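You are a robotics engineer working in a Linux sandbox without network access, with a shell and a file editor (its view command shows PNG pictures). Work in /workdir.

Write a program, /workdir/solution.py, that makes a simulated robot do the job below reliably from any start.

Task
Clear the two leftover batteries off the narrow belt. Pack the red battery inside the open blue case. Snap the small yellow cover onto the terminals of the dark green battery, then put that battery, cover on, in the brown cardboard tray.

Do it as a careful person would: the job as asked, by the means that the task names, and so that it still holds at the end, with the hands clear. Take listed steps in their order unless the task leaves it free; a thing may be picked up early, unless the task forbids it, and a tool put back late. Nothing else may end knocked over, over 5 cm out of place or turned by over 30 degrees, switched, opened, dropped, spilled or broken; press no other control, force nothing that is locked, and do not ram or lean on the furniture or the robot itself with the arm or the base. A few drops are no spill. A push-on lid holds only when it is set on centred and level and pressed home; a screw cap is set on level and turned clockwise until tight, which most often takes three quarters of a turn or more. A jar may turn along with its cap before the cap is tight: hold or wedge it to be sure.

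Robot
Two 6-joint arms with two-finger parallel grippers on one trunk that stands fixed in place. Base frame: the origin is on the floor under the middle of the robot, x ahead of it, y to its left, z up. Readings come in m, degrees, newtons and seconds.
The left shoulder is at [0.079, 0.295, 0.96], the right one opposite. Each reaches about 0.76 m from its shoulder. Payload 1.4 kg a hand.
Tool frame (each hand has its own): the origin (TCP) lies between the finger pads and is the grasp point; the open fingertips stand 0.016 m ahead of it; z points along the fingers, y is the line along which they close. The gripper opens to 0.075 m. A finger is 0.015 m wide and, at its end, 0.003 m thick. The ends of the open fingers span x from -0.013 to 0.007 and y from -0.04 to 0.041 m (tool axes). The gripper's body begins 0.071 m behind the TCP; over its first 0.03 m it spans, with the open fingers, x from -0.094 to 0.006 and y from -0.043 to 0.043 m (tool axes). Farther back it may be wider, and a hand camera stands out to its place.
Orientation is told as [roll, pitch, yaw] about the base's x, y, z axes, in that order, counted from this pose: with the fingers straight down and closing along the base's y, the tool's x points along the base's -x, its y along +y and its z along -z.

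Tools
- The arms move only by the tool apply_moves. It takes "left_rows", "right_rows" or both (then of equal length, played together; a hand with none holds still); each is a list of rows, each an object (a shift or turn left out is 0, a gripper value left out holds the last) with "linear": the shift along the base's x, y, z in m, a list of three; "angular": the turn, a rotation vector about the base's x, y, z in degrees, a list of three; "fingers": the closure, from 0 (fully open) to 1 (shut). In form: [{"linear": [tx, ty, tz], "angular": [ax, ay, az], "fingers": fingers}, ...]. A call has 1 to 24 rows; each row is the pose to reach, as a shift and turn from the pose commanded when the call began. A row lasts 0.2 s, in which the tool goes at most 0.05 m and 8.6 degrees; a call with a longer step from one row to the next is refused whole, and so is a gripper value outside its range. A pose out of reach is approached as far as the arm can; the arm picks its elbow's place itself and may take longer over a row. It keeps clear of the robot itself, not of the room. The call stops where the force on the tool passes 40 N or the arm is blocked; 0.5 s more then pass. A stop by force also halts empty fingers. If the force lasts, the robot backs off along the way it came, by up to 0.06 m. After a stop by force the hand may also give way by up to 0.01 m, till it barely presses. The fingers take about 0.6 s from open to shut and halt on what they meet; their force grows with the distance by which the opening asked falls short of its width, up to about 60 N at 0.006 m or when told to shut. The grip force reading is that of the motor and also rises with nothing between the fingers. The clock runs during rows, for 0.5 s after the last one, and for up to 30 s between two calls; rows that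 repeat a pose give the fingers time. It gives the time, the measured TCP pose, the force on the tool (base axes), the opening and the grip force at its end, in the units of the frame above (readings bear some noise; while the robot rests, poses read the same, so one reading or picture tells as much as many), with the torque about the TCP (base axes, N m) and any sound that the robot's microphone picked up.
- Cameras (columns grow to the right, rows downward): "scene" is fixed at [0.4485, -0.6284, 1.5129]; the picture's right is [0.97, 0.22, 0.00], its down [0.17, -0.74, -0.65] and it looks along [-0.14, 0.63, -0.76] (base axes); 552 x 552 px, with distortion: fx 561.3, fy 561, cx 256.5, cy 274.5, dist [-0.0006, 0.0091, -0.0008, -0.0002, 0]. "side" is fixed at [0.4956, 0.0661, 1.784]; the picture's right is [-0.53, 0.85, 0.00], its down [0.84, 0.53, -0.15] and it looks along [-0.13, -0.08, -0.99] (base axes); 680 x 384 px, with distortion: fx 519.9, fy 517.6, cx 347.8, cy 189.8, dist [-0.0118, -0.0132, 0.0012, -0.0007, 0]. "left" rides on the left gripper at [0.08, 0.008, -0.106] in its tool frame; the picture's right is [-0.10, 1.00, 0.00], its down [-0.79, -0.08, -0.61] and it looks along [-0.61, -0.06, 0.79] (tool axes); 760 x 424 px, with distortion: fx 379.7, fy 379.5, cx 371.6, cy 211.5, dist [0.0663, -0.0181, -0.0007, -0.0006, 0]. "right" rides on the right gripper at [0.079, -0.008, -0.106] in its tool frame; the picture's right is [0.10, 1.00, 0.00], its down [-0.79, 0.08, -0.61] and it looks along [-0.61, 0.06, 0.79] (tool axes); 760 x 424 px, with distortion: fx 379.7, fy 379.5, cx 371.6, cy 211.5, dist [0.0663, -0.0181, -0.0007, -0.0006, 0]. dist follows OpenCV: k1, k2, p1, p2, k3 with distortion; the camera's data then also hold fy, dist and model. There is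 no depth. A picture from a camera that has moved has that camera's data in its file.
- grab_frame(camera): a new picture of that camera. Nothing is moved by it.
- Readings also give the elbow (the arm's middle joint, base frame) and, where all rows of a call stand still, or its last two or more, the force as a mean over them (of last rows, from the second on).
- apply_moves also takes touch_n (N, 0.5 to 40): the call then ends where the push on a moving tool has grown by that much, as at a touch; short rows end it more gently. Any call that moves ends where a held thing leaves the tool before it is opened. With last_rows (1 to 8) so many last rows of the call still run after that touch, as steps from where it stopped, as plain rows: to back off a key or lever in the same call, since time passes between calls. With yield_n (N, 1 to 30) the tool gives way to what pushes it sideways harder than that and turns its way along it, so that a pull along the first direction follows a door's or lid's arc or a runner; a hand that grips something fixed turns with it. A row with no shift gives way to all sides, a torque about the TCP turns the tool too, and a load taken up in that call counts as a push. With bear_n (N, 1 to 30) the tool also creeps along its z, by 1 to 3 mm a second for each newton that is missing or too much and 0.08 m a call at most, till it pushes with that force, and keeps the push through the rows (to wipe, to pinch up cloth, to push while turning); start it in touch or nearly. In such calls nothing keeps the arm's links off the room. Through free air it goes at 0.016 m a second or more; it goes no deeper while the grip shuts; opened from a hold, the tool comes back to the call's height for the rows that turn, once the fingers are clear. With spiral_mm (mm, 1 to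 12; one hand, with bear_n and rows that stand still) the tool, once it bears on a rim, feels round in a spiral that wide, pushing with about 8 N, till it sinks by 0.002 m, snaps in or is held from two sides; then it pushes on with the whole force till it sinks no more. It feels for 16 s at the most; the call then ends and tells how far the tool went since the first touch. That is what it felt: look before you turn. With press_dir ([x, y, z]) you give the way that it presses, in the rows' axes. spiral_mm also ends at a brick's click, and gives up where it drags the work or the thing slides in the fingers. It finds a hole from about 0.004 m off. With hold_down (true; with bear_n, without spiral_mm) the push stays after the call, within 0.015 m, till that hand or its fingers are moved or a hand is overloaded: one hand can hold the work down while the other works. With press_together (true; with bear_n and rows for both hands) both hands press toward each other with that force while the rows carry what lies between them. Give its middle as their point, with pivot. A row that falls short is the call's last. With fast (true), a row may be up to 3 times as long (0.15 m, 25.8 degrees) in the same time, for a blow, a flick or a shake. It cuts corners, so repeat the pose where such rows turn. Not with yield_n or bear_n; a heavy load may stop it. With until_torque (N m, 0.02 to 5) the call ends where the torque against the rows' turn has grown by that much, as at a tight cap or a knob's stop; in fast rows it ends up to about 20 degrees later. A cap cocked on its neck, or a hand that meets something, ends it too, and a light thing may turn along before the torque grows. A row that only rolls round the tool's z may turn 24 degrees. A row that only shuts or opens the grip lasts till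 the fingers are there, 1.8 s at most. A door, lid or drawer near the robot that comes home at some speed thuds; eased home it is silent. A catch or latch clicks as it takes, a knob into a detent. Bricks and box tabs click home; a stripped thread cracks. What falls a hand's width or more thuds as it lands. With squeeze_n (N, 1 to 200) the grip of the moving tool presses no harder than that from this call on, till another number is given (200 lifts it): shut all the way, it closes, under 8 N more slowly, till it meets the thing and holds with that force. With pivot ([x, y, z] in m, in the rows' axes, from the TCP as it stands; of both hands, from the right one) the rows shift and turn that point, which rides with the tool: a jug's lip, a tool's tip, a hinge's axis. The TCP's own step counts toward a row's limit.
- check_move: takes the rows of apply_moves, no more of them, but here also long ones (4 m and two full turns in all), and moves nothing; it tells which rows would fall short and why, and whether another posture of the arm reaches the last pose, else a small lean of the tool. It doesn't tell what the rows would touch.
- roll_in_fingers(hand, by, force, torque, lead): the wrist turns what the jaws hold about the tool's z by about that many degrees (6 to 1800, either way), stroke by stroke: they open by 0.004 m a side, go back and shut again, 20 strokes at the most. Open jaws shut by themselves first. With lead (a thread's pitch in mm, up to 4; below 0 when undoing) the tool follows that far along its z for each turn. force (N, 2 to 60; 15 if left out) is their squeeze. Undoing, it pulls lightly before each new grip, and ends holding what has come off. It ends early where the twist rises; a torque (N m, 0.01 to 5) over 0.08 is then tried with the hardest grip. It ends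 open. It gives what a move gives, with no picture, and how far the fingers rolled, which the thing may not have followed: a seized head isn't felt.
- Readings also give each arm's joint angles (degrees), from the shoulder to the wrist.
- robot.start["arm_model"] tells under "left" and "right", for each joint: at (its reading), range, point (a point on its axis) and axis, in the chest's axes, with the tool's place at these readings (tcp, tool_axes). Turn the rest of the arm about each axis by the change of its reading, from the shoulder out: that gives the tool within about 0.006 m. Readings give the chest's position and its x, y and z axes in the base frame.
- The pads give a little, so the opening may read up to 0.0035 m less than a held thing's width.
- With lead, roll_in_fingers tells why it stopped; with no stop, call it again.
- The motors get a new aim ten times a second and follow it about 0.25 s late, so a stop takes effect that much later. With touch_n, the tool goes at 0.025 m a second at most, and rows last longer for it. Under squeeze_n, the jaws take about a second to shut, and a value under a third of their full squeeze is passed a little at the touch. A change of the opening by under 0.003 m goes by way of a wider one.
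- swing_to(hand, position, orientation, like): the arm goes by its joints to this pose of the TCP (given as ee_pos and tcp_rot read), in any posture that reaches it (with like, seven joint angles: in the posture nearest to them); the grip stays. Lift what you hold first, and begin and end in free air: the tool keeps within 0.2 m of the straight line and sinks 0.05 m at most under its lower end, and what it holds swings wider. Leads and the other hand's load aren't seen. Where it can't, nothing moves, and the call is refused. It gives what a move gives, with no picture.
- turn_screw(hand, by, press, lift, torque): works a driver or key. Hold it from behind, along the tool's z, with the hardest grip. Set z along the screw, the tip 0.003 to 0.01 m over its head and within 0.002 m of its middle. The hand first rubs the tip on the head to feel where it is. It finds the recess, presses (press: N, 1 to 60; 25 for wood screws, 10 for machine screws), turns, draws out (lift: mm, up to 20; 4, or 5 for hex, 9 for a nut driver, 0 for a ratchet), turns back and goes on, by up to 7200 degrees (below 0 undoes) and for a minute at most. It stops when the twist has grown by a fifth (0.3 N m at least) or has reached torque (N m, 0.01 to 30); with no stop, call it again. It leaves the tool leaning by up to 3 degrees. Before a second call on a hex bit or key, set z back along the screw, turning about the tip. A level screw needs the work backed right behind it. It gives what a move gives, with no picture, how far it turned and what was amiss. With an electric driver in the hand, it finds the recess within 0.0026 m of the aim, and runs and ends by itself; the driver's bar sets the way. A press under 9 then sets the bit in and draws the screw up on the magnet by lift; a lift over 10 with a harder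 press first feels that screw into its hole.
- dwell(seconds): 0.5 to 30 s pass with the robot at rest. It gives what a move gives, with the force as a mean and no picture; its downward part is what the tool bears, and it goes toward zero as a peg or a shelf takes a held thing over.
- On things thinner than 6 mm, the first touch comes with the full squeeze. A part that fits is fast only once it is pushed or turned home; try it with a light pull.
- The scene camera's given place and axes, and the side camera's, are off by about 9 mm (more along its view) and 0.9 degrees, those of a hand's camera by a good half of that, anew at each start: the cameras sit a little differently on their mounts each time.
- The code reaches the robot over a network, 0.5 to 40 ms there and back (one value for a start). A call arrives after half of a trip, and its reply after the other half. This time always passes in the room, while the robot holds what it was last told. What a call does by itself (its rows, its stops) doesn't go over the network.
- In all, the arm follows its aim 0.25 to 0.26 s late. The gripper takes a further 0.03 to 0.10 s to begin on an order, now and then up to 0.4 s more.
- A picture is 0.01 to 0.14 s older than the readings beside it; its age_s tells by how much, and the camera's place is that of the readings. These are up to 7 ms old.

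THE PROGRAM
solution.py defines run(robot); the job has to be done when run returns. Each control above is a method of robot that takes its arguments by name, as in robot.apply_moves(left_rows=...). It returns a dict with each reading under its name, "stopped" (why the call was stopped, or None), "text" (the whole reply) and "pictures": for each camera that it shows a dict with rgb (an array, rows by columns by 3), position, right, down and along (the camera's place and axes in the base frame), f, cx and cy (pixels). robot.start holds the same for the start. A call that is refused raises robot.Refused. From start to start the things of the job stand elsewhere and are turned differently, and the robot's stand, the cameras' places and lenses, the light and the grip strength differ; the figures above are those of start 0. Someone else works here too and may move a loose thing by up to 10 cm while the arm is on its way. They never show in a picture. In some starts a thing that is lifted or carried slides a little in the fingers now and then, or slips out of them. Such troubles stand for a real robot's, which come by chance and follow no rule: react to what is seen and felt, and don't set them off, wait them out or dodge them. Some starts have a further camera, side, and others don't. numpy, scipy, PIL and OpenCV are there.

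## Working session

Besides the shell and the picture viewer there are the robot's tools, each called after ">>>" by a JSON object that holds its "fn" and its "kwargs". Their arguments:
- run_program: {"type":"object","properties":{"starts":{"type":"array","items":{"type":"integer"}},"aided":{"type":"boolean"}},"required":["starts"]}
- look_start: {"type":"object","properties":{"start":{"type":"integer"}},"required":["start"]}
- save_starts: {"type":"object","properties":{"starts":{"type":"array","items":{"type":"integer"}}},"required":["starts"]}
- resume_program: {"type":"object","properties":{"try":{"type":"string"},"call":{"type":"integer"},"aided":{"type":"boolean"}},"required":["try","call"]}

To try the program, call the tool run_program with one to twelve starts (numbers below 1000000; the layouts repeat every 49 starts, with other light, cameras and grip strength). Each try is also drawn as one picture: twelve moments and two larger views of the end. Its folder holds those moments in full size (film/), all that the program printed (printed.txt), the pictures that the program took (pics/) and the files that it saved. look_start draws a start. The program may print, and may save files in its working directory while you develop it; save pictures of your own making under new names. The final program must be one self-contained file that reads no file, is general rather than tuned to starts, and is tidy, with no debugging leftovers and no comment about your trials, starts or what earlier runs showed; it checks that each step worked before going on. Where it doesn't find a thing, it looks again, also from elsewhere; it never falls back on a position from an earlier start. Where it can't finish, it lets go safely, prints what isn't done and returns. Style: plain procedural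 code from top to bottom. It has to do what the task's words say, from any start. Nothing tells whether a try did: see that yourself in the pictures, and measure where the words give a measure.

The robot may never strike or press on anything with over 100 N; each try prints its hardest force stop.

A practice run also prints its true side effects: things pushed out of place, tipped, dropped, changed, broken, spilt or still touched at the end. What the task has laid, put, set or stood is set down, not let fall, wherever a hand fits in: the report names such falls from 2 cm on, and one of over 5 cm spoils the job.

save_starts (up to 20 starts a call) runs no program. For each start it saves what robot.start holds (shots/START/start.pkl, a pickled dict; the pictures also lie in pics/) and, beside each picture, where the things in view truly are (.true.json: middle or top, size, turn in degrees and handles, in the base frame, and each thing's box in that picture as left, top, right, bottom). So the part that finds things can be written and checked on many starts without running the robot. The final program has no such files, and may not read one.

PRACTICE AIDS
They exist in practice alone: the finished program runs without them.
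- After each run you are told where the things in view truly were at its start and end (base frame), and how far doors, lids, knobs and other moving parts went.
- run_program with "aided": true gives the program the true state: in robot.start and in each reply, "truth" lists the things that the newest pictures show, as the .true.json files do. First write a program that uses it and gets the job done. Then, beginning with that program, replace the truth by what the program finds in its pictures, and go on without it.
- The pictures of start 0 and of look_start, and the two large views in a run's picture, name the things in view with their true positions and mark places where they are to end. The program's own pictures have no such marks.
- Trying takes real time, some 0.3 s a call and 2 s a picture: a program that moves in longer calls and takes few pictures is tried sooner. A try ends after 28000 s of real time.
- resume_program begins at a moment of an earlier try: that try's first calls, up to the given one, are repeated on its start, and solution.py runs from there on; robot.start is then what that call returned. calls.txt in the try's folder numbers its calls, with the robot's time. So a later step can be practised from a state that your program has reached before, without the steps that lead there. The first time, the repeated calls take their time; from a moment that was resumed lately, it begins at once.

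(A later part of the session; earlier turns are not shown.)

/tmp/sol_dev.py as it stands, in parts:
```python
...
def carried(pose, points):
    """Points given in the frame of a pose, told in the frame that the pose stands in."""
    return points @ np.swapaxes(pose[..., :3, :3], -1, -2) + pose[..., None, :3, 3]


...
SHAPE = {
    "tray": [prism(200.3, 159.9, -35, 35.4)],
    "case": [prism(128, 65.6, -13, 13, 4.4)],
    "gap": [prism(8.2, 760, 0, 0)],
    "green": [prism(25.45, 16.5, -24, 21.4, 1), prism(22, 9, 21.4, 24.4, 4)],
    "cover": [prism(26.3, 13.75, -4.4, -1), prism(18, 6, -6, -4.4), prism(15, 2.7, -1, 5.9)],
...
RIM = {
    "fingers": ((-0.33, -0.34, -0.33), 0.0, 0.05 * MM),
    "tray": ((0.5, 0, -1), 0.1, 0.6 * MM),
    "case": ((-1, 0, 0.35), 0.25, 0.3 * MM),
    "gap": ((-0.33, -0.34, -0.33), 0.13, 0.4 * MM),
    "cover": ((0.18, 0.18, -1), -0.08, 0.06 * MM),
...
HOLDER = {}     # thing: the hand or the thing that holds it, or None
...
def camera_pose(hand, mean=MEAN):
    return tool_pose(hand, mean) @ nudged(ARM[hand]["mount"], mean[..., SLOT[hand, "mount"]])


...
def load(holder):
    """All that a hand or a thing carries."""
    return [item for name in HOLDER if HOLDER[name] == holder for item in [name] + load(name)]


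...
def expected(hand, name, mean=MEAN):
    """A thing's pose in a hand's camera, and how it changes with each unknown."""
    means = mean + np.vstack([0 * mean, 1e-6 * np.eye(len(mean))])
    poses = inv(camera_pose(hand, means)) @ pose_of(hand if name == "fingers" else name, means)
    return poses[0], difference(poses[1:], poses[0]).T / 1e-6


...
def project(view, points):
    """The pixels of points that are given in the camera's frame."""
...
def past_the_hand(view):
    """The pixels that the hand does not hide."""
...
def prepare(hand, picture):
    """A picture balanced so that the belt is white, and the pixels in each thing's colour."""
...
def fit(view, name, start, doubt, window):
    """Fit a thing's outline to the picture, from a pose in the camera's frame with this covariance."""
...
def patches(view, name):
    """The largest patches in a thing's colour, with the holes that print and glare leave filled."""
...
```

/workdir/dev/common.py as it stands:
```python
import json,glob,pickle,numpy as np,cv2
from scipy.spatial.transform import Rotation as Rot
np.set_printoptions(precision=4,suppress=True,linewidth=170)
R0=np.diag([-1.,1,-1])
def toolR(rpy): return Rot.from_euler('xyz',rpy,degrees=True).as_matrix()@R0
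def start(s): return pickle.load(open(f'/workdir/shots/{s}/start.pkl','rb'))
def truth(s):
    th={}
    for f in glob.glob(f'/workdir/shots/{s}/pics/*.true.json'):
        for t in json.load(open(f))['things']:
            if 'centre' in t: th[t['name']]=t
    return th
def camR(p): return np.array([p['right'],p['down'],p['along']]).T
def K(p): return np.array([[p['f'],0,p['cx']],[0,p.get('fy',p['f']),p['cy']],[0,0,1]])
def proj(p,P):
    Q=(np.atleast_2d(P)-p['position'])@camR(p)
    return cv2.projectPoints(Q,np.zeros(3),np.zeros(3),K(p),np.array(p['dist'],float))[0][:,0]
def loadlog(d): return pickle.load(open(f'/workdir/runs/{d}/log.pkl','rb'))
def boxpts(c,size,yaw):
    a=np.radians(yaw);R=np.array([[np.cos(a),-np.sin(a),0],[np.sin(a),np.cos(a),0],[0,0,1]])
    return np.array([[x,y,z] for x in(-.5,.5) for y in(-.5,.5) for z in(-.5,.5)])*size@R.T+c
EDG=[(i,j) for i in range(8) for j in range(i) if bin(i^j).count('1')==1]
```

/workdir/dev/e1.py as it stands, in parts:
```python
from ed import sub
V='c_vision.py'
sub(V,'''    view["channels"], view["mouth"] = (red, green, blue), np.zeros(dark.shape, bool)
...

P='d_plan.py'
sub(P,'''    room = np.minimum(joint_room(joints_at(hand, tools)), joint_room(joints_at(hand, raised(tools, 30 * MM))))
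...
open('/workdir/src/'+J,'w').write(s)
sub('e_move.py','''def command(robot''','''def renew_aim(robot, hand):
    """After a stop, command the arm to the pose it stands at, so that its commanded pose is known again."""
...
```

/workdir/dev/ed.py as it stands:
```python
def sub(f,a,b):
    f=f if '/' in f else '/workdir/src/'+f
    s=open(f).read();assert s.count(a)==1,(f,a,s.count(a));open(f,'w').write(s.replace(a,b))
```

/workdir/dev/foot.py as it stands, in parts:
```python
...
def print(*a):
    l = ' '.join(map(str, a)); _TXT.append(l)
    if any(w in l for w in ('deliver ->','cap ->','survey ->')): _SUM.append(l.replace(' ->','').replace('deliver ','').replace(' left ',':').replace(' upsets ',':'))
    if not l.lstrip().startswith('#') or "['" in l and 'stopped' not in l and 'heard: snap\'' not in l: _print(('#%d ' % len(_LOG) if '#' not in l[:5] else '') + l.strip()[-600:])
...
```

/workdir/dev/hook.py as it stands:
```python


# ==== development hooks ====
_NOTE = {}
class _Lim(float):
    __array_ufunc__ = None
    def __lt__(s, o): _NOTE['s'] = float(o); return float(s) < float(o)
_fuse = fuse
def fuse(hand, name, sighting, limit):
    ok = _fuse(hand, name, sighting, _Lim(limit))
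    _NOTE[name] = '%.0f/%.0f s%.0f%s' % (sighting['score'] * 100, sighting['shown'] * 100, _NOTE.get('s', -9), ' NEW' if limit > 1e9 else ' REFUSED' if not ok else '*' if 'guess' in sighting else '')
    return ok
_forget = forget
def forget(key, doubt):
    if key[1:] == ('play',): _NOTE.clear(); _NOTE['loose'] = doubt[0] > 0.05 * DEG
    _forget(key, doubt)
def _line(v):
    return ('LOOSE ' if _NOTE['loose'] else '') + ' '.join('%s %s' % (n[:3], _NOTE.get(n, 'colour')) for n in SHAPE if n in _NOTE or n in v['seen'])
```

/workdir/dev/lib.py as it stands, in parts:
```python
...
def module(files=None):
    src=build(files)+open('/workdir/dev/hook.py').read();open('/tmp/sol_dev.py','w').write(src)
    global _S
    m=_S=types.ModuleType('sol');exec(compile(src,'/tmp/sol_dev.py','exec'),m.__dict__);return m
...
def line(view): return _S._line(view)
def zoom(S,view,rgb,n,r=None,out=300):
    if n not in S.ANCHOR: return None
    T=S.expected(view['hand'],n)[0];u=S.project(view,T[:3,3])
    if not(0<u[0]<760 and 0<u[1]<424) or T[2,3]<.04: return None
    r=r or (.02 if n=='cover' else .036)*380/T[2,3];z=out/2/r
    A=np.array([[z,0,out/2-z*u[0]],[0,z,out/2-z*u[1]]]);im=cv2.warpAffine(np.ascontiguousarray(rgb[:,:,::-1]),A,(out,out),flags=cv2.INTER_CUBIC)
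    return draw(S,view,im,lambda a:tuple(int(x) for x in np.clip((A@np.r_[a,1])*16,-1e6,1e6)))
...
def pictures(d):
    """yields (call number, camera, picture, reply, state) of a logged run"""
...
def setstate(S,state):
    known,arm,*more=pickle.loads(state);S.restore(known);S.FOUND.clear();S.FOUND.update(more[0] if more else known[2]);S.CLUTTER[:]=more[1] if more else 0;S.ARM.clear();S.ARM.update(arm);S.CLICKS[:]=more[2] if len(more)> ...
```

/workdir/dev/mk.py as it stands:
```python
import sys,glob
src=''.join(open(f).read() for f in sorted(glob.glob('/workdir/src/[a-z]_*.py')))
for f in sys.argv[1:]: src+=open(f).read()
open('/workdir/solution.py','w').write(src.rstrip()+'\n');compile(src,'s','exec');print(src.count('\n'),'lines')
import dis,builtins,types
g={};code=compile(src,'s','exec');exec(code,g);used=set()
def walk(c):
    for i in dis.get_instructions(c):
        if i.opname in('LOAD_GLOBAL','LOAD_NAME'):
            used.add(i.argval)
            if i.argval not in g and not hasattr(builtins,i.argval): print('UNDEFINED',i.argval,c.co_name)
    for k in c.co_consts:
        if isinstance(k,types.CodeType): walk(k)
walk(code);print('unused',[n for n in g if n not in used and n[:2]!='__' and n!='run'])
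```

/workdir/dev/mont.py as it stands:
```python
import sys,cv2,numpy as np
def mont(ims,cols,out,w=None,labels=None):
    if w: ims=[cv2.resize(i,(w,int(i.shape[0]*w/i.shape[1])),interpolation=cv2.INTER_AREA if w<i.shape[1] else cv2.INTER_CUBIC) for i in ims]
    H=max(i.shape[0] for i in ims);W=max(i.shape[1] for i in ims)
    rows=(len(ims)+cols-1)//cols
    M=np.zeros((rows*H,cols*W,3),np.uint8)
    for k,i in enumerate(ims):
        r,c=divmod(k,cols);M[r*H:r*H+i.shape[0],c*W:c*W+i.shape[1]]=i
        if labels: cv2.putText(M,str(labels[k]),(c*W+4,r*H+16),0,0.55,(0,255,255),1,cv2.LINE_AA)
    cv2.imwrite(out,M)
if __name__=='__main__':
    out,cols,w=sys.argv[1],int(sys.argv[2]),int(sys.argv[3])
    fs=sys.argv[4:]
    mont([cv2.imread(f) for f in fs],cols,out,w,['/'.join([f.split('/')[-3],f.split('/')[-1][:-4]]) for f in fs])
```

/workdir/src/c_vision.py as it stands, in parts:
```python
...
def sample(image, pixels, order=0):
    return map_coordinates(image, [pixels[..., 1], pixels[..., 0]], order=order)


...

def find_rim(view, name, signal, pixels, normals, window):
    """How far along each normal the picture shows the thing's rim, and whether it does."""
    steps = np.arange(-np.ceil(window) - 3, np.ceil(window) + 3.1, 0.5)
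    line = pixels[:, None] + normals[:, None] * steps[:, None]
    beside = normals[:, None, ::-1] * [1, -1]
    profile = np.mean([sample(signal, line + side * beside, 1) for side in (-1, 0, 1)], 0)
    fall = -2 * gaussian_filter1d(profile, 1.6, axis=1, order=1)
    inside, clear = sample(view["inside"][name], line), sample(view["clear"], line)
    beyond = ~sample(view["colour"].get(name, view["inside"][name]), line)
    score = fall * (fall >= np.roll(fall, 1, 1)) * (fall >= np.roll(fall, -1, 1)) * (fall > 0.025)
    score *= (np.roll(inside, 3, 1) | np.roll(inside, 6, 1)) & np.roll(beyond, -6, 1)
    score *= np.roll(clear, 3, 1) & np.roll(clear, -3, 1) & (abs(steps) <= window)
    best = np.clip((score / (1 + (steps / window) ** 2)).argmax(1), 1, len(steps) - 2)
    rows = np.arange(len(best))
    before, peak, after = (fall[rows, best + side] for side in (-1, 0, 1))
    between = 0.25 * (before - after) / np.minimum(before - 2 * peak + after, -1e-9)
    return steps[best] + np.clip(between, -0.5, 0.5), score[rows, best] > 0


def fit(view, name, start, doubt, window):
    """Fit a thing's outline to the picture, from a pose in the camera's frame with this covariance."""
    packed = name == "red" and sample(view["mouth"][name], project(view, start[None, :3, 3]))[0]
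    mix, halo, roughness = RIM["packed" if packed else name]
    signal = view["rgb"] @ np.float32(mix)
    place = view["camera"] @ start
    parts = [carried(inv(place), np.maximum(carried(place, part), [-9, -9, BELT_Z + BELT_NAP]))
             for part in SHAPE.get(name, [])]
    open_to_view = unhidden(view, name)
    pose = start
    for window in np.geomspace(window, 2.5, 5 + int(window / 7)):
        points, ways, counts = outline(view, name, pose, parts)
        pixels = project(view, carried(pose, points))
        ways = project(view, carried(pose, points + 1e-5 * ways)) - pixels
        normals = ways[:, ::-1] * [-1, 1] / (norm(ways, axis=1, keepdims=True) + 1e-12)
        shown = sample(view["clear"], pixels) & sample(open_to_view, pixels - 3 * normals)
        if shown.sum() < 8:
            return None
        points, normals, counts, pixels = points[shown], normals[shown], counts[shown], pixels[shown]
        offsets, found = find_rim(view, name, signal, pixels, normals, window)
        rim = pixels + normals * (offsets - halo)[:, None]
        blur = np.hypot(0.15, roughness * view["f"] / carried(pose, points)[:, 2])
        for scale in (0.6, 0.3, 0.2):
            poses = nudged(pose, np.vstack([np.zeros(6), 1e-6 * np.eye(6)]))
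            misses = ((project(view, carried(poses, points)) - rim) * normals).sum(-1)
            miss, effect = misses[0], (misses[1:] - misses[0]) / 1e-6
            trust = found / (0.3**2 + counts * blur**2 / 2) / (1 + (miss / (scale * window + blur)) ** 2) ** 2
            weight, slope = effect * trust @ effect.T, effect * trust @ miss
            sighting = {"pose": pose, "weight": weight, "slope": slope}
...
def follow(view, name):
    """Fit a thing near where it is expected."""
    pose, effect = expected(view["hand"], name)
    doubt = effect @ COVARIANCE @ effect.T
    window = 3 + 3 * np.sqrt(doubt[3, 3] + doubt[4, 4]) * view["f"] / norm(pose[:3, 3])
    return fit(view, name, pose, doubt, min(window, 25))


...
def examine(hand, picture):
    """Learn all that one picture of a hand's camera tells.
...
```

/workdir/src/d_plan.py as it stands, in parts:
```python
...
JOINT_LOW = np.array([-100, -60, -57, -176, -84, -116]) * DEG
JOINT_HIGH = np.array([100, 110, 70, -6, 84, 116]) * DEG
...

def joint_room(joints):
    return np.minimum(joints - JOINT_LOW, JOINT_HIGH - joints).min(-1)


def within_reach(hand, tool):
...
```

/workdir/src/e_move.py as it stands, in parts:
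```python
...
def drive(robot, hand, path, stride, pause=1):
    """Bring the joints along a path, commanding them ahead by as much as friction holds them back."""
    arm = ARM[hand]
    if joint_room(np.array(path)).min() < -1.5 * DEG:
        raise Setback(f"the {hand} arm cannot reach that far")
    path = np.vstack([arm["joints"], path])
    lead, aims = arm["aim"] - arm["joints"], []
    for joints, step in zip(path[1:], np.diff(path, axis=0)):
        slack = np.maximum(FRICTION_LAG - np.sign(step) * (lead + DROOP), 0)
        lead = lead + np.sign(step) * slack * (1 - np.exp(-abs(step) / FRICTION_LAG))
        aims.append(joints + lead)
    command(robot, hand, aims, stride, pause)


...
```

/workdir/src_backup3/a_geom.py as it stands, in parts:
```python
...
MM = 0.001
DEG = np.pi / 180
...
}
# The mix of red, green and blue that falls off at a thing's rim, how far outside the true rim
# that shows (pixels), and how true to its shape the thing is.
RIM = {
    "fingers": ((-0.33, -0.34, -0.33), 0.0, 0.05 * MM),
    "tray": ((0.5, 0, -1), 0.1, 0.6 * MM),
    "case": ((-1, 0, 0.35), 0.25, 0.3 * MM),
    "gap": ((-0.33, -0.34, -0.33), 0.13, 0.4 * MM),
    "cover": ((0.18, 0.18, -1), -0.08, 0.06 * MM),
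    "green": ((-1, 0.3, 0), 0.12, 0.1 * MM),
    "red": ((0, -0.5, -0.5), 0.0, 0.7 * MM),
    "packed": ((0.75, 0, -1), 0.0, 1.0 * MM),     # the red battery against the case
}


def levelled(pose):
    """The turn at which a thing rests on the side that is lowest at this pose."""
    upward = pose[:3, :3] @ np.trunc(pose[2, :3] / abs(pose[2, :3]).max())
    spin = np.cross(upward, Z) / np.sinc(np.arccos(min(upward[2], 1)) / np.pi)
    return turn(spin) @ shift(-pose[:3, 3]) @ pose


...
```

```bash
cd /workdir/dev; export OMP_NUM_THREADS=1; cat > t5.py <<'E'
from lib import *
import os
S=module();np.set_printoptions(precision=2)
G=[]
for d in sorted(glob.glob('/workdir/runs/01[678]_*')):
    d=os.path.basename(d);g=[];free=None
    for k,c,p,rep,state in pictures(d):
        setstate(S,state)
        if S.HOLDER.get('cover')==c and len(g)<4: g.append((k,c,p,state))
        elif not g and c in S.HANDS: free=(free[-1:] if free else [])+[(k,c,p,state)]
    if len(g)==4: G.append((d,free[:1]+g))
MIX=[(.18,.18,-1),(.2,.4,-1),(.3,.7,-1),(0,1,-1),(0,.6,-1),(-.5,1.2,-1),(-.3,1,-1)]
R={m:[] for m in MIX}
for d,g in G:
    rows={m:[] for m in MIX};p0=None
    for i,(k,c,p,state) in enumerate(g):
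        setstate(S,state);v=S.prepare(c,p());v['clear']=S.past_the_hand(v);v['camera']=S.camera_pose(c);v['patches']=S.patches(v,'cover')
        if i<2: p0=S.expected(c,'cover')[0]
        D=np.diag(np.r_[np.full(3,np.radians(1.5)),np.full(3,1.5e-3)]**2)
        for m in MIX:
            S.RIM['cover']=(m,)+S.RIM['cover'][1:]
            s=S.fit(v,'cover',p0,D,8)
            rows[m].append(np.r_[S.project(v,s['pose'][:3,3]),S.norm(s['pose'][:3,3])*1e3,s['score']] if s else np.full(4,np.nan))
    for m in MIX: R[m].append(rows[m])
pickle.dump(([d for d,_ in G],R),open('/tmp/mix.pkl','wb'))
A0=np.array(R[MIX[0]])
for m in MIX:
    A=np.array(R[m]);D=A[:,2:,:3]-A[:,1:2,:3]
    print(m,'score',np.nanmean(A[...,3],0),'min',np.nanmin(A[...,3]).round(2),'\n   held drift mean',np.nanmean(D,(0,1)),'rms',np.sqrt(np.nanmean(D**2,(0,1))),'max',np.nanmax(abs(D),(0,1)),'belt bias',np.nanmedian((A-A0)[:,0,:3],0),np.nanstd((A-A0)[:,0,:3],0))
E
python3 t5.py
```

```text
(0.18, 0.18, -1) score [0.89 0.81 0.83 0.76 0.74] min 0.42 
   held drift mean [-0.12  0.33 -0.59] rms [0.57 0.89 1.82] max [2.43 2.2  7.31] belt bias [0. 0. 0.] [0. 0. 0.]
(0.2, 0.4, -1) score [0.9  0.81 0.84 0.82 0.78] min 0.53 
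   held drift mean [-0.08  0.19 -0.5 ] rms [0.54 0.53 1.63] max [2.27 1.86 5.97] belt bias [-0.    0.03  0.31] [0.06 0.04 0.25]
(0.3, 0.7, -1) score [0.91 0.83 0.87 0.87 0.87] min 0.69 
   held drift mean [-0.09 -0.41 -0.12] rms [0.19 0.9  0.75] max [0.55 4.15 1.66] belt bias [-0.    0.15  0.82] [0.12 0.22 0.77]
(0, 1, -1) score [0.91 0.83 0.87 0.87 0.87] min 0.65 
   held drift mean [-0.08 -0.4  -0.14] rms [0.2  0.89 0.8 ] max [0.56 4.11 1.78] belt bias [-0.02  0.14  0.93] [0.12 0.24 0.77]
(0, 0.6, -1) score [0.9  0.81 0.84 0.81 0.77] min 0.52 
   held drift mean [-0.02  0.26 -0.49] rms [0.49 0.6  1.64] max [2.17 2.02 6.09] belt bias [-0.01  0.02  0.34] [0.05 0.04 0.23]
(-0.5, 1.2, -1) score [0.9  0.82 0.84 0.8  0.79] min 0.36 
   held drift mean [ 0.03  0.29 -0.44] rms [0.41 0.58 1.68] max [1.81 2.28 6.85] belt bias [0.01 0.02 0.62] [0.06 0.06 0.31]
(-0.3, 1, -1) score [0.9  0.82 0.84 0.81 0.81] min 0.46 
   held drift mean [ 0.02  0.23 -0.45] rms [0.38 0.53 1.64] max [1.79 2.22 6.68] belt bias [-0.01  0.02  0.56] [0.07 0.06 0.32]
```

```bash
cd /workdir/dev; export OMP_NUM_THREADS=1; cat > t6.py <<'E'
from lib import *
N,R=pickle.load(open('/tmp/mix.pkl','rb'));np.set_printoptions(precision=1)
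A=np.array(R[(0,1,-1)]);B=np.array(R[(.18,.18,-1)])
for n,a,b in zip(N,A,B): print(n,a[2:,1]-a[1,1],b[2:,1]-b[1,1],a[1:,1]-b[1:,1])
S=module();ims=[];lab=[]
for i in np.argsort(-abs(A[:,2:,1]-A[:,1:2,1]).max(1))[:2]:
    j=0
    for k,c,p,rep,state in pictures(N[i]):
        setstate(S,state)
        if S.HOLDER.get('cover')==c and j<4:
            p=p();v=S.prepare(c,p);v['clear']=S.past_the_hand(v);v['camera']=S.camera_pose(c);v['patches']=S.patches(v,'cover')
            if j==0: p0=S.expected(c,'cover')[0]
            j+=1;u=S.project(v,p0[:3,3]);z=4.5;M=np.array([[z,0,185-z*u[0]],[0,z,185-z*u[1]]]);im=cv2.warpAffine(np.ascontiguousarray(p['rgb'][:,:,::-1]),M,(370,370),flags=cv2.INTER_CUBIC)
            for m,col in (((0,1,-1),(0,0,255)),((.18,.18,-1),(255,255,0))):
                S.RIM['cover']=(m,)+S.RIM['cover'][1:];s=S.fit(v,'cover',p0,np.diag(np.r_[np.full(3,np.radians(1.5)),np.full(3,1.5e-3)]**2),8)
                h=cv2.convexHull(S.project(v,S.carried(s['pose'],S.SHAPE['cover'][0])).astype(np.float32))[:,0]
                cv2.polylines(im,[np.int32((h@M[:,:2].T+M[:,2])*16)],True,col,1,cv2.LINE_AA,4)
            ims.append(im);lab.append(N[i]+' %d'%k)
mont(ims,4,'m.png',None,lab)
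E
python3 t6.py
```

```text
016_start10 [ 0.1 -0.3 -0.2] [0.1 1.1 1.8] [ 0.1  0.1 -1.4 -2. ]
016_start11 [ 0.1 -0.2 -0.3] [ 0.2  1.1 -1.2] [ 0.1  0.  -1.2  1.1]
016_start12 [-0.1 -0.6 -0.4] [-0.   0.8  1.5] [ 0.2  0.2 -1.3 -1.8]
016_start13 [0.1 0.1 0.1] [ 0.3 -0.  -0. ] [-0.  -0.2  0.   0.1]
016_start15 [-0.1 -0.1 -0.4] [-0.1 -0.2  0.4] [ 0.4  0.5  0.4 -0.4]
016_start17 [-0.2 -0.4 -1. ] [-0.3 -0.2 -2.2] [0.2 0.3 0.  1.5]
016_start36 [-0.4 -0.2 -0.6] [0.7 0.9 0.6] [ 0.2 -0.9 -1.  -1. ]
017_start11 [-0.1 -0.3 -0.4] [0.  1.  0.9] [ 0.1 -0.  -1.2 -1.2]
017_start14 [-0.5 -0.5 -0.7] [0.4 0.6 0.6] [ 0.3 -0.6 -0.8 -1. ]
017_start16 [-0.1 -0.2 -0.2] [ 0.2 -0.5  1. ] [ 0.  -0.3  0.4 -1.1]
017_start18 [-0.  -0.4 -0.5] [-0.1  1.   0.7] [ 0.1  0.1 -1.4 -1.2]
017_start19 [-0.1 -0.5 -0.4] [0.1 0.9 0.6] [ 0.3  0.1 -1.1 -0.7]
017_start20 [-0.2 -0.2 -0.4] [-0.  -0.  -1.4] [ 0.2  0.  -0.   1.1]
017_start21 [-0.  -0.6 -0.6] [0.  0.6 0.7] [ 0.1 -0.  -1.1 -1.3]
017_start7 [-3.9 -3.8 -4.1] [1.4 1.1 1.5] [ 3.8 -1.5 -1.1 -1.8]
018_start22 [-0.  -0.2 -0.3] [0.1 0.7 0.8] [ 0.2  0.1 -0.7 -0.9]
018_start23 [-0.4 -0.6 -0.4] [ 0.5  0.7 -2. ] [ 0.1 -0.8 -1.1  1.7]
018_start24 [ 0.  -0.1 -0.4] [-0.1  0.1 -0.5] [ 0.1  0.2 -0.1  0.2]
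018_start25 [0.3 0.2 0.4] [ 1.8 -1.6  0.8] [ 0.3 -1.2  2.  -0. ]
018_start27 [-0.3 -0.5 -0.2] [-0.   1.4 -1.7] [ 0.1 -0.2 -1.8  1.6]
018_start28 [-0.2 -0.1  0. ] [1.1 0.  0.1] [ 0.  -1.3 -0.2 -0.1]
018_start29 [-0.2 -0.2 -0.6] [0.1 0.  0.5] [ 0.3  0.   0.1 -0.8]
018_start30 [-0. -0. -0.] [1.3 0.4 1.5] [ 0.2 -1.2 -0.2 -1.4]
```

View /workdir/dev/m.png

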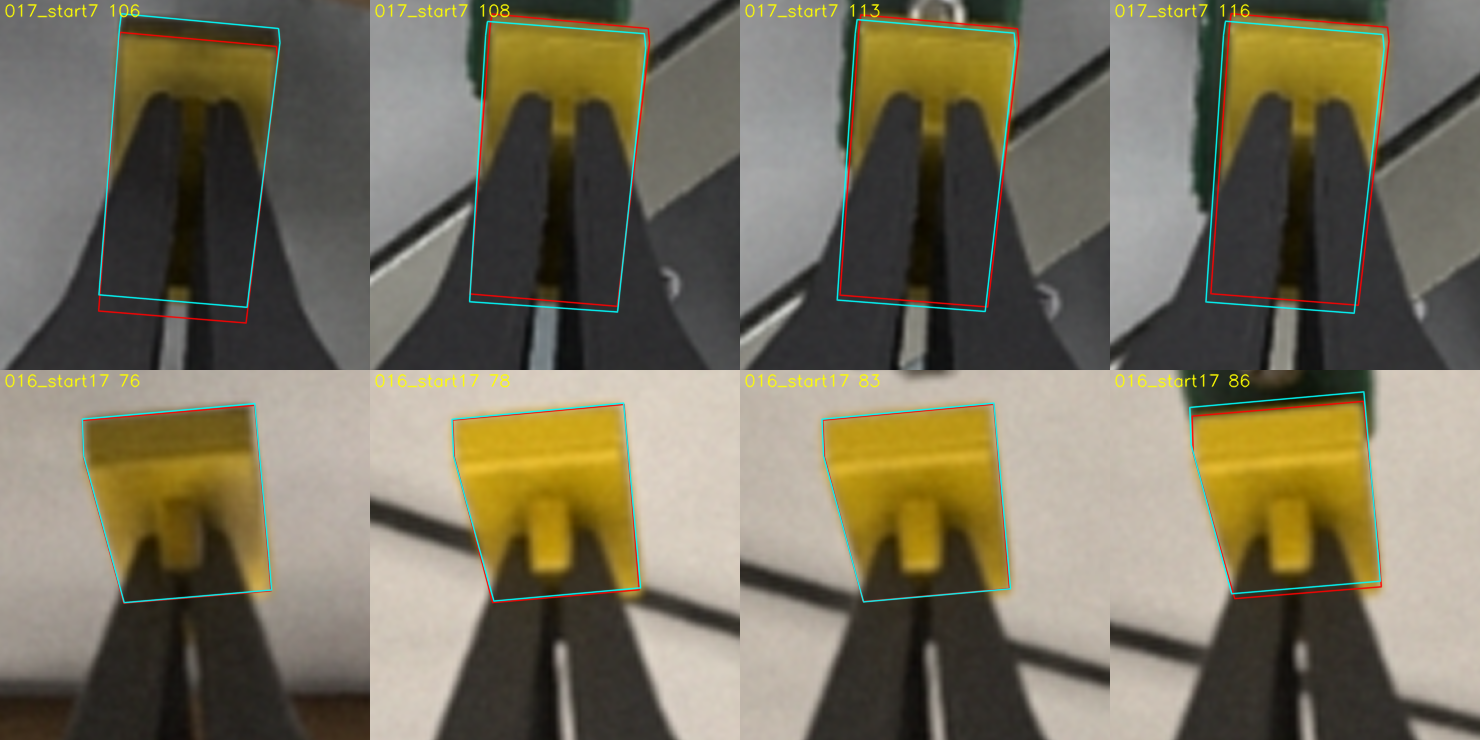

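```bash
cd /workdir/dev; export OMP_NUM_THREADS=1; python3 - <<'E'
from ed import sub
s=open('/workdir/src/a_geom.py').read()
a=s.index('# The mix of red');b=s.index('def levelled')
s=s[:a]+'''# The mix of red, green and blue that falls off at a thing's rim, how far outside the true rim
# that shows (pixels), and how true to its shape the thing is.
RIM = {
    "fingers": (-0.33, -0.34, -0.33, 0.0, 0.05 * MM),
    "tray": (0.5, 0, -1, 0.1, 0.6 * MM),
    "case": (-1, 0, 0.35, 0.25, 0.3 * MM),
    "gap": (-0.33, -0.34, -0.33, 0.13, 0.4 * MM),
    "cover": (0.18, 0.18, -1, -0.08, 0.06 * MM),
    "green": (-1, 0.3, 0, 0.12, 0.1 * MM),
    "red": (0, -0.5, -0.5, 0.0, 0.7 * MM),
}
# The same for the cover against anything darker than the belt, and for the red battery against the case.
DARK_RIM = dict(RIM, cover=(0, 1, -1, 0.25, 0.1 * MM), red=(0.75, 0, -1, 0.0, 1.0 * MM))


'''+s[b:]
open('/workdir/src/a_geom.py','w').write(s)
V='c_vision.py'
sub(V,'def find_rim(view, name, signal, pixels','def find_rim(view, name, mixes, pixels')
sub(V,'''    profile = np.mean([sample(signal, line + side * beside, 1) for side in (-1, 0, 1)], 0)
    fall = -2 * gaussian_filter1d(profile, 1.6, axis=1, order=1)
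''','''    colours = [cv2.remap(view["rgb"], np.float32(line + side * beside), None, cv2.INTER_LINEAR) for side in (-1, 0, 1)]
    fall = -2 * gaussian_filter1d((np.mean(colours, 0) * mixes[:, None]).sum(-1), 1.6, axis=1, order=1)
''')
sub(V,'''    packed = name == "red" and sample(view["mouth"][name], project(view, start[None, :3, 3]))[0]
    mix, halo, roughness = RIM["packed" if packed else name]
    signal = view["rgb"] @ np.float32(mix)
''','''    backdrop = view["colour"]["case"] if name == "red" else (view["channels"][2] < 0.33) & ~view["colour"]["cover"]
''')
sub(V,'''        offsets, found = find_rim(view, name, signal, pixels, normals, window)
''','''        on_dark = sample(backdrop, pixels + 3 * normals)
        *mixes, halo, roughness = np.where(on_dark[:, None], DARK_RIM[name], RIM[name]).T
        offsets, found = find_rim(view, name, np.transpose(mixes), pixels, normals, window)
''')
sub('d_plan.py','''def joint_room(joints):
    return np.minimum(joints - JOINT_LOW, JOINT_HIGH - joints).min(-1)
''','''def joint_room(joints):
    """How far the joints are from their limits. The elbow's angle counts half, as it gains little reach there."""
    return (np.minimum(joints - JOINT_LOW, JOINT_HIGH - joints) * [1, 1, 0.5, 1, 1, 1]).min(-1)
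''')
sub('e_move.py','min() < -1.5 * DEG','min() < -2.5 * DEG')
s=open('t5.py').read()
s=s.replace("MIX=[(.18,.18,-1),(.2,.4,-1),(.3,.7,-1),(0,1,-1),(0,.6,-1),(-.5,1.2,-1),(-.3,1,-1)]","MIX=[S.RIM['cover'],(0,1,-1,.25,1e-4),(0,1,-1,.1,1e-4),(0,1,-1,.25,2e-4)]").replace("S.RIM['cover']=(m,)+S.RIM['cover'][1:]","S.DARK_RIM['cover']=m")
open('t5.py','w').write(s)
E
python3 t5.py; python3 mk.py hook.py foot.py; python3 v.py 016_start10 46;  python3 v.py 016_start17 47; grep -h "out of reach" ../runs/*/trace.txt | head -3 | cut -c1-300
```

```text
(0.18, 0.18, -1, -0.08, 6e-05) score [0.89 0.81 0.83 0.76 0.74] min 0.42 
   held drift mean [-0.12  0.32 -0.58] rms [0.57 0.89 1.82] max [2.43 2.2  7.35] belt bias [0. 0. 0.] [0. 0. 0.]
(0, 1, -1, 0.25, 0.0001) score [0.89 0.81 0.85 0.81 0.82] min 0.51 
   held drift mean [-0.04  0.1  -0.56] rms [0.42 0.42 1.59] max [1.82 2.42 6.16] belt bias [0. 0. 0.] [0.   0.01 0.01]
(0, 1, -1, 0.1, 0.0001) score [0.89 0.81 0.85 0.81 0.82] min 0.45 
   held drift mean [-0.05  0.04 -0.62] rms [0.42 0.4  1.62] max [1.84 2.42 6.16] belt bias [0. 0. 0.] [0.   0.01 0.02]
(0, 1, -1, 0.25, 0.0002) score [0.89 0.81 0.85 0.81 0.81] min 0.49 
   held drift mean [-0.04  0.03 -0.6 ] rms [0.44 0.54 1.6 ] max [1.78 2.73 6.93] belt bias [0. 0. 0.] [0.   0.   0.01]
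1434 lines
unused ['_N']
46 left cas 93/68 s1 gap 100/42 s0 red colour
47 left cas 94/74 s1 gap 88/29 s4 red colour
```

```bash
cd /workdir/dev; export OMP_NUM_THREADS=1; python3 - <<'E'
from ed import sub
sub('c_vision.py','on_dark = sample(backdrop, pixels + 3 * normals)','on_dark = sample(backdrop, pixels + 1.5 * normals) | sample(backdrop, pixels + 3 * normals)')
E
python3 t5.py; cat > t7.py <<'E'
# rim points: t7.py RUN:n:name ...
from lib import *
S=module();ims=[];fr=S.find_rim;last={}
def f(view,name,mixes,pixels,normals,window):
    o=fr(view,name,mixes,pixels,normals,window);last[0]=(pixels,normals,*o);return o
S.find_rim=f
for a in sys.argv[1:]:
    run,kk,n=a.split(':')
    for k,c,p,rep,state in pictures(run):
        if k==int(kk):
            setstate(S,state);p=p();v=S.examine(c,p);v['clear']=S.past_the_hand(v);v['patches']=S.patches(v,n);s=S.follow(v,n);print(a,s and (s['score'],s['shown']))
            T=S.expected(c,n)[0];u=S.project(v,T[:3,3]);z=185/((.02 if n=='cover' else .036)*380/T[2,3]);M=np.array([[z,0,185-z*u[0]],[0,z,185-z*u[1]]])
            im=cv2.warpAffine(np.ascontiguousarray(p['rgb'][:,:,::-1]),M,(370,370),flags=cv2.INTER_CUBIC)
            for px,nn,o,fd in zip(*last[0]): cv2.circle(im,tuple(np.int32(M@np.r_[px+nn*o*fd,1]).tolist()),1,(0,255,0) if fd else (0,0,255),-1)
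            ims.append(im)
mont(ims,4,'m.png',None,sys.argv[1:])
E
for d in ../runs/01[78]*; do grep -B1 "deliver -> red" $d/trace.txt | head -1 | sed "s/.*\(#[0-9]*\).*red /$(basename $d):\1 /" | tr '\n' ' '; done; python3 t7.py 016_start10:46:red 016_start17:47:red 018_start28:43:red 017_start11:45:red
```

```text
(0.18, 0.18, -1, -0.08, 6e-05) score [0.89 0.81 0.83 0.76 0.74] min 0.42 
   held drift mean [-0.12  0.32 -0.58] rms [0.57 0.89 1.82] max [2.43 2.2  7.35] belt bias [0. 0. 0.] [0. 0. 0.]
(0, 1, -1, 0.25, 0.0001) score [0.89 0.81 0.86 0.84 0.83] min 0.48 
   held drift mean [-0.02  0.12 -0.48] rms [0.36 0.27 1.33] max [1.81 1.03 5.34] belt bias [0. 0. 0.] [0.01 0.01 0.07]
(0, 1, -1, 0.1, 0.0001) score [0.89 0.81 0.86 0.84 0.83] min 0.48 
   held drift mean [-0.02  0.08 -0.61] rms [0.37 0.25 1.58] max [1.85 0.91 7.15] belt bias [0. 0. 0.] [0.01 0.01 0.02]
(0, 1, -1, 0.25, 0.0002) score [0.89 0.81 0.85 0.82 0.83] min 0.49 
   held drift mean [-0.04  0.09 -0.68] rms [0.4  0.42 1.62] max [1.79 2.73 7.28] belt bias [0. 0. 0.] [0.02 0.   0.02]
017_start11:#45 colour 017_start14:#42 77/100 s0 017_start16:#136 86/71 s0 017_start18:#39 84/93 s1 017_start19:#50 74/100 s0 017_start20:#42 45/100 s0 017_start21:#40 89/100 s0 017_start7:#47 57/99 s0 018_start22:#47 55/99 s1 018_start23:#39 50/96 s0 018_start24:#49 89/100 s0 018_start25:#47 90/100 s1 018_start27:#41 76/100 s0 018_start28:#43 61/72 s0 018_start29:#43 77/100 s0 018_start30:#50 colour 016_start10:46:red (np.float64(0.3793595544726766), np.float64(0.6732673267326733))
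016_start17:47:red (np.float64(0.11013755158184318), np.float64(0.8421052631578947))
018_start28:43:red (np.float64(0.6139883973614226), np.float64(0.7244897959183674))
017_start11:45:red (np.float64(0.27778864327646424), np.float64(1.0))
```

View /workdir/dev/m.png

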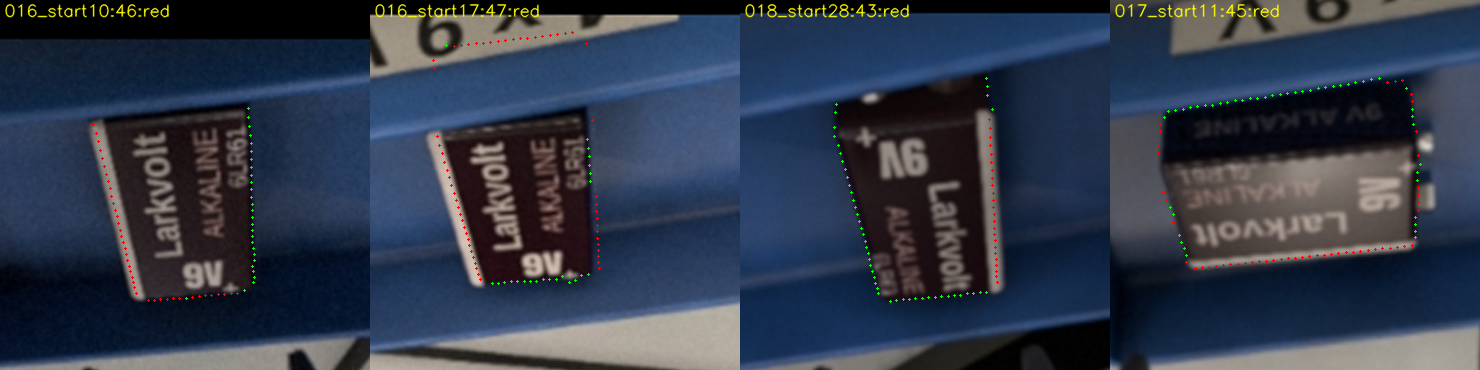

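```bash
cd /workdir/dev; export OMP_NUM_THREADS=1; python3 - <<'E'
from ed import sub
V='c_vision.py'
sub(V,'''        on_dark = sample(backdrop, pixels + 1.5 * normals) | sample(backdrop, pixels + 3 * normals)
        *mixes, halo, roughness = np.where(on_dark[:, None], DARK_RIM[name], RIM[name]).T
        offsets, found = find_rim(view, name, np.transpose(mixes), pixels, normals, window)
''','''        mix, halo, roughness = (DARK_RIM if sample(backdrop, pixels + 3 * normals).mean() > 0.15 else RIM)[name]
        offsets, found = find_rim(view, name, mix, pixels, normals, window)
''')
sub(V,'def find_rim(view, name, mixes,','def find_rim(view, name, mix,')
sub(V,'(np.mean(colours, 0) * mixes[:, None]).sum(-1)','np.mean(colours, 0) @ mix')
import re
s=open('/workdir/src/a_geom.py').read()
s=re.sub(r'(": |cover=|red=)\((-?[\d.]+, -?[\d.]+, -?[\d.]+), (-?[\d.]+, [\d.]+ \* MM)\)',r'\1((\2), \3)',s).replace('(0.75, 0, -1)','(0.9, 0, -1)')
open('/workdir/src/a_geom.py','w').write(s)
s=open('t5.py').read();s=re.sub('MIX=.*',"MIX=[S.RIM['cover'],((0,1,-1),.25,1e-4),((0,1,-1),.0,1e-4),((0,1,-1),-.15,1e-4)]",s,1);open('t5.py','w').write(s)
E
grep -A11 "^RIM" ../src/a_geom.py; python3 t5.py;  python3 t7.py 016_start10:46:red 016_start17:47:red 018_start28:43:red 017_start11:45:red 018_start30:50:red 017_start20:42:red 018_start23:39:red 018_start22:47:red
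```

```text
RIM = {
    "fingers": ((-0.33, -0.34, -0.33), 0.0, 0.05 * MM),
    "tray": ((0.5, 0, -1), 0.1, 0.6 * MM),
    "case": ((-1, 0, 0.35), 0.25, 0.3 * MM),
    "gap": ((-0.33, -0.34, -0.33), 0.13, 0.4 * MM),
    "cover": ((0.18, 0.18, -1), -0.08, 0.06 * MM),
    "green": ((-1, 0.3, 0), 0.12, 0.1 * MM),
    "red": ((0, -0.5, -0.5), 0.0, 0.7 * MM),
}
# The same for the cover against anything darker than the belt, and for the red battery against the case.
DARK_RIM = dict(RIM, cover=((0, 1, -1), 0.25, 0.1 * MM), red=((0.9, 0, -1), 0.0, 1.0 * MM))

((0.18, 0.18, -1), -0.08, 6e-05) score [0.89 0.81 0.83 0.76 0.74] min 0.42 
   held drift mean [-0.12  0.32 -0.58] rms [0.57 0.89 1.82] max [2.43 2.2  7.35] belt bias [0. 0. 0.] [0. 0. 0.]
((0, 1, -1), 0.25, 0.0001) score [0.89 0.81 0.85 0.86 0.87] min 0.64 
   held drift mean [-0.03  0.02  0.25] rms [0.19 0.18 0.72] max [0.44 0.55 1.71] belt bias [0. 0. 0.] [0. 0. 0.]
((0, 1, -1), 0.0, 0.0001) score [0.89 0.81 0.85 0.87 0.87] min 0.64 
   held drift mean [-0.05 -0.06 -0.04] rms [0.17 0.19 0.57] max [0.43 0.59 1.26] belt bias [0. 0. 0.] [0. 0. 0.]
((0, 1, -1), -0.15, 0.0001) score [0.89 0.81 0.85 0.86 0.87] min 0.64 
   held drift mean [-0.06 -0.1  -0.29] rms [0.17 0.21 0.67] max [0.44 0.6  1.65] belt bias [0. 0. 0.] [0. 0. 0.]
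016_start10:46:red (np.float64(0.7735359477124184), np.float64(0.6666666666666666))
016_start17:47:red (np.float64(0.37824218110365154), np.float64(0.8421052631578947))
018_start28:43:red (np.float64(0.9314034847029771), np.float64(0.7244897959183674))
017_start11:45:red (np.float64(0.3869144845956677), np.float64(1.0))
018_start30:50:red (np.float64(0.3913137952861373), np.float64(1.0))
017_start20:42:red (np.float64(0.46519223259611636), np.float64(1.0))
018_start23:39:red (np.float64(0.6645045838493114), np.float64(1.0))
018_start22:47:red (np.float64(0.5660151912020355), np.float64(0.9711538461538461))<stdin>:15: DeprecationWarning: 'count' is passed as positional argument
```

```bash
cd /workdir/dev; export OMP_NUM_THREADS=1; sed -i 's/cover=((0, 1, -1), 0.25,/cover=((0, 1, -1), 0.0,/' ../src/a_geom.py; cat > t2.py <<'E'
from lib import *
S=module();ims=[]
for a in sys.argv[1:]:
  run,kk,n=a.split(':')
  for k,c,p,rep,state in pictures(run):
    if k==int(kk):
        setstate(S,state);p=p();v=S.examine(c,p);r,g,b=v['channels'];print(a,line(v))
        T=S.expected(c,n)[0];u=S.project(v,T[:3,3]);z=250/2/(.07*380/T[2,3]);A=np.array([[z,0,125-z*u[0]],[0,z,125-z*u[1]]])
        W=lambda im:cv2.warpAffine(im,A,(250,250),flags=cv2.INTER_NEAREST)[40:210]
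        J=lambda q:W(cv2.applyColorMap(np.uint8(np.clip(q/np.median(q[v['colour']['case']&v['mouth']['red']])*170,0,255)),cv2.COLORMAP_JET))
        ims.append(np.vstack([zoom(S,v,p['rgb'],n,.07*380/T[2,3],250)[40:210],J(b-r),J((b-r)/(b+r+.15)),W(np.dstack([np.uint8(v['colour'][n])*255]*3))]))
cv2.imwrite('m.png',np.hstack(ims))
E
python3 t2.py 016_start17:47:red 017_start11:45:red 018_start30:50:red 017_start20:42:red 018_start23:39:red 018_start22:47:red
```

```text
016_start17:47:red cas 94/74 s1 gap 88/29 s4 red colour
017_start11:45:red tra 88/36 s0 cas 87/81 s1 gap 72/65 s0 gre colour red 41/100 s0
018_start30:50:red cas 76/96 s1 gap 95/25 s0 gre 51/52 s3 red colour
017_start20:42:red cas 59/94 s0 gap 88/38 s0 red 47/100 s0
018_start23:39:red cas 67/96 s0 gap 92/47 s1 red 67/100 s1
018_start22:47:red cas 84/85 s0 gap 78/70 s0 red 54/100 s1
```

View /workdir/dev/m.png

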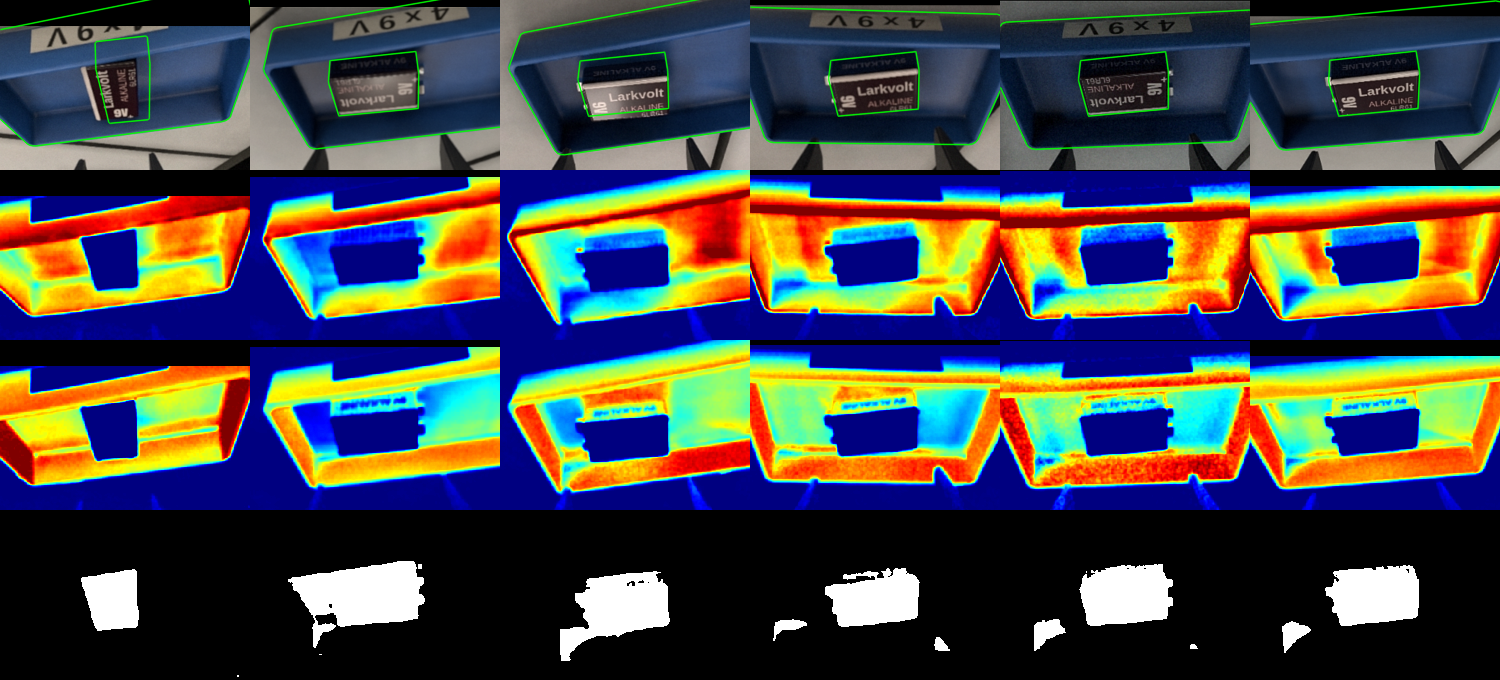

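```bash
cd /workdir/dev; python3 mk.py hook.py foot.py
```

```text
1433 lines
unused ['_N']
```

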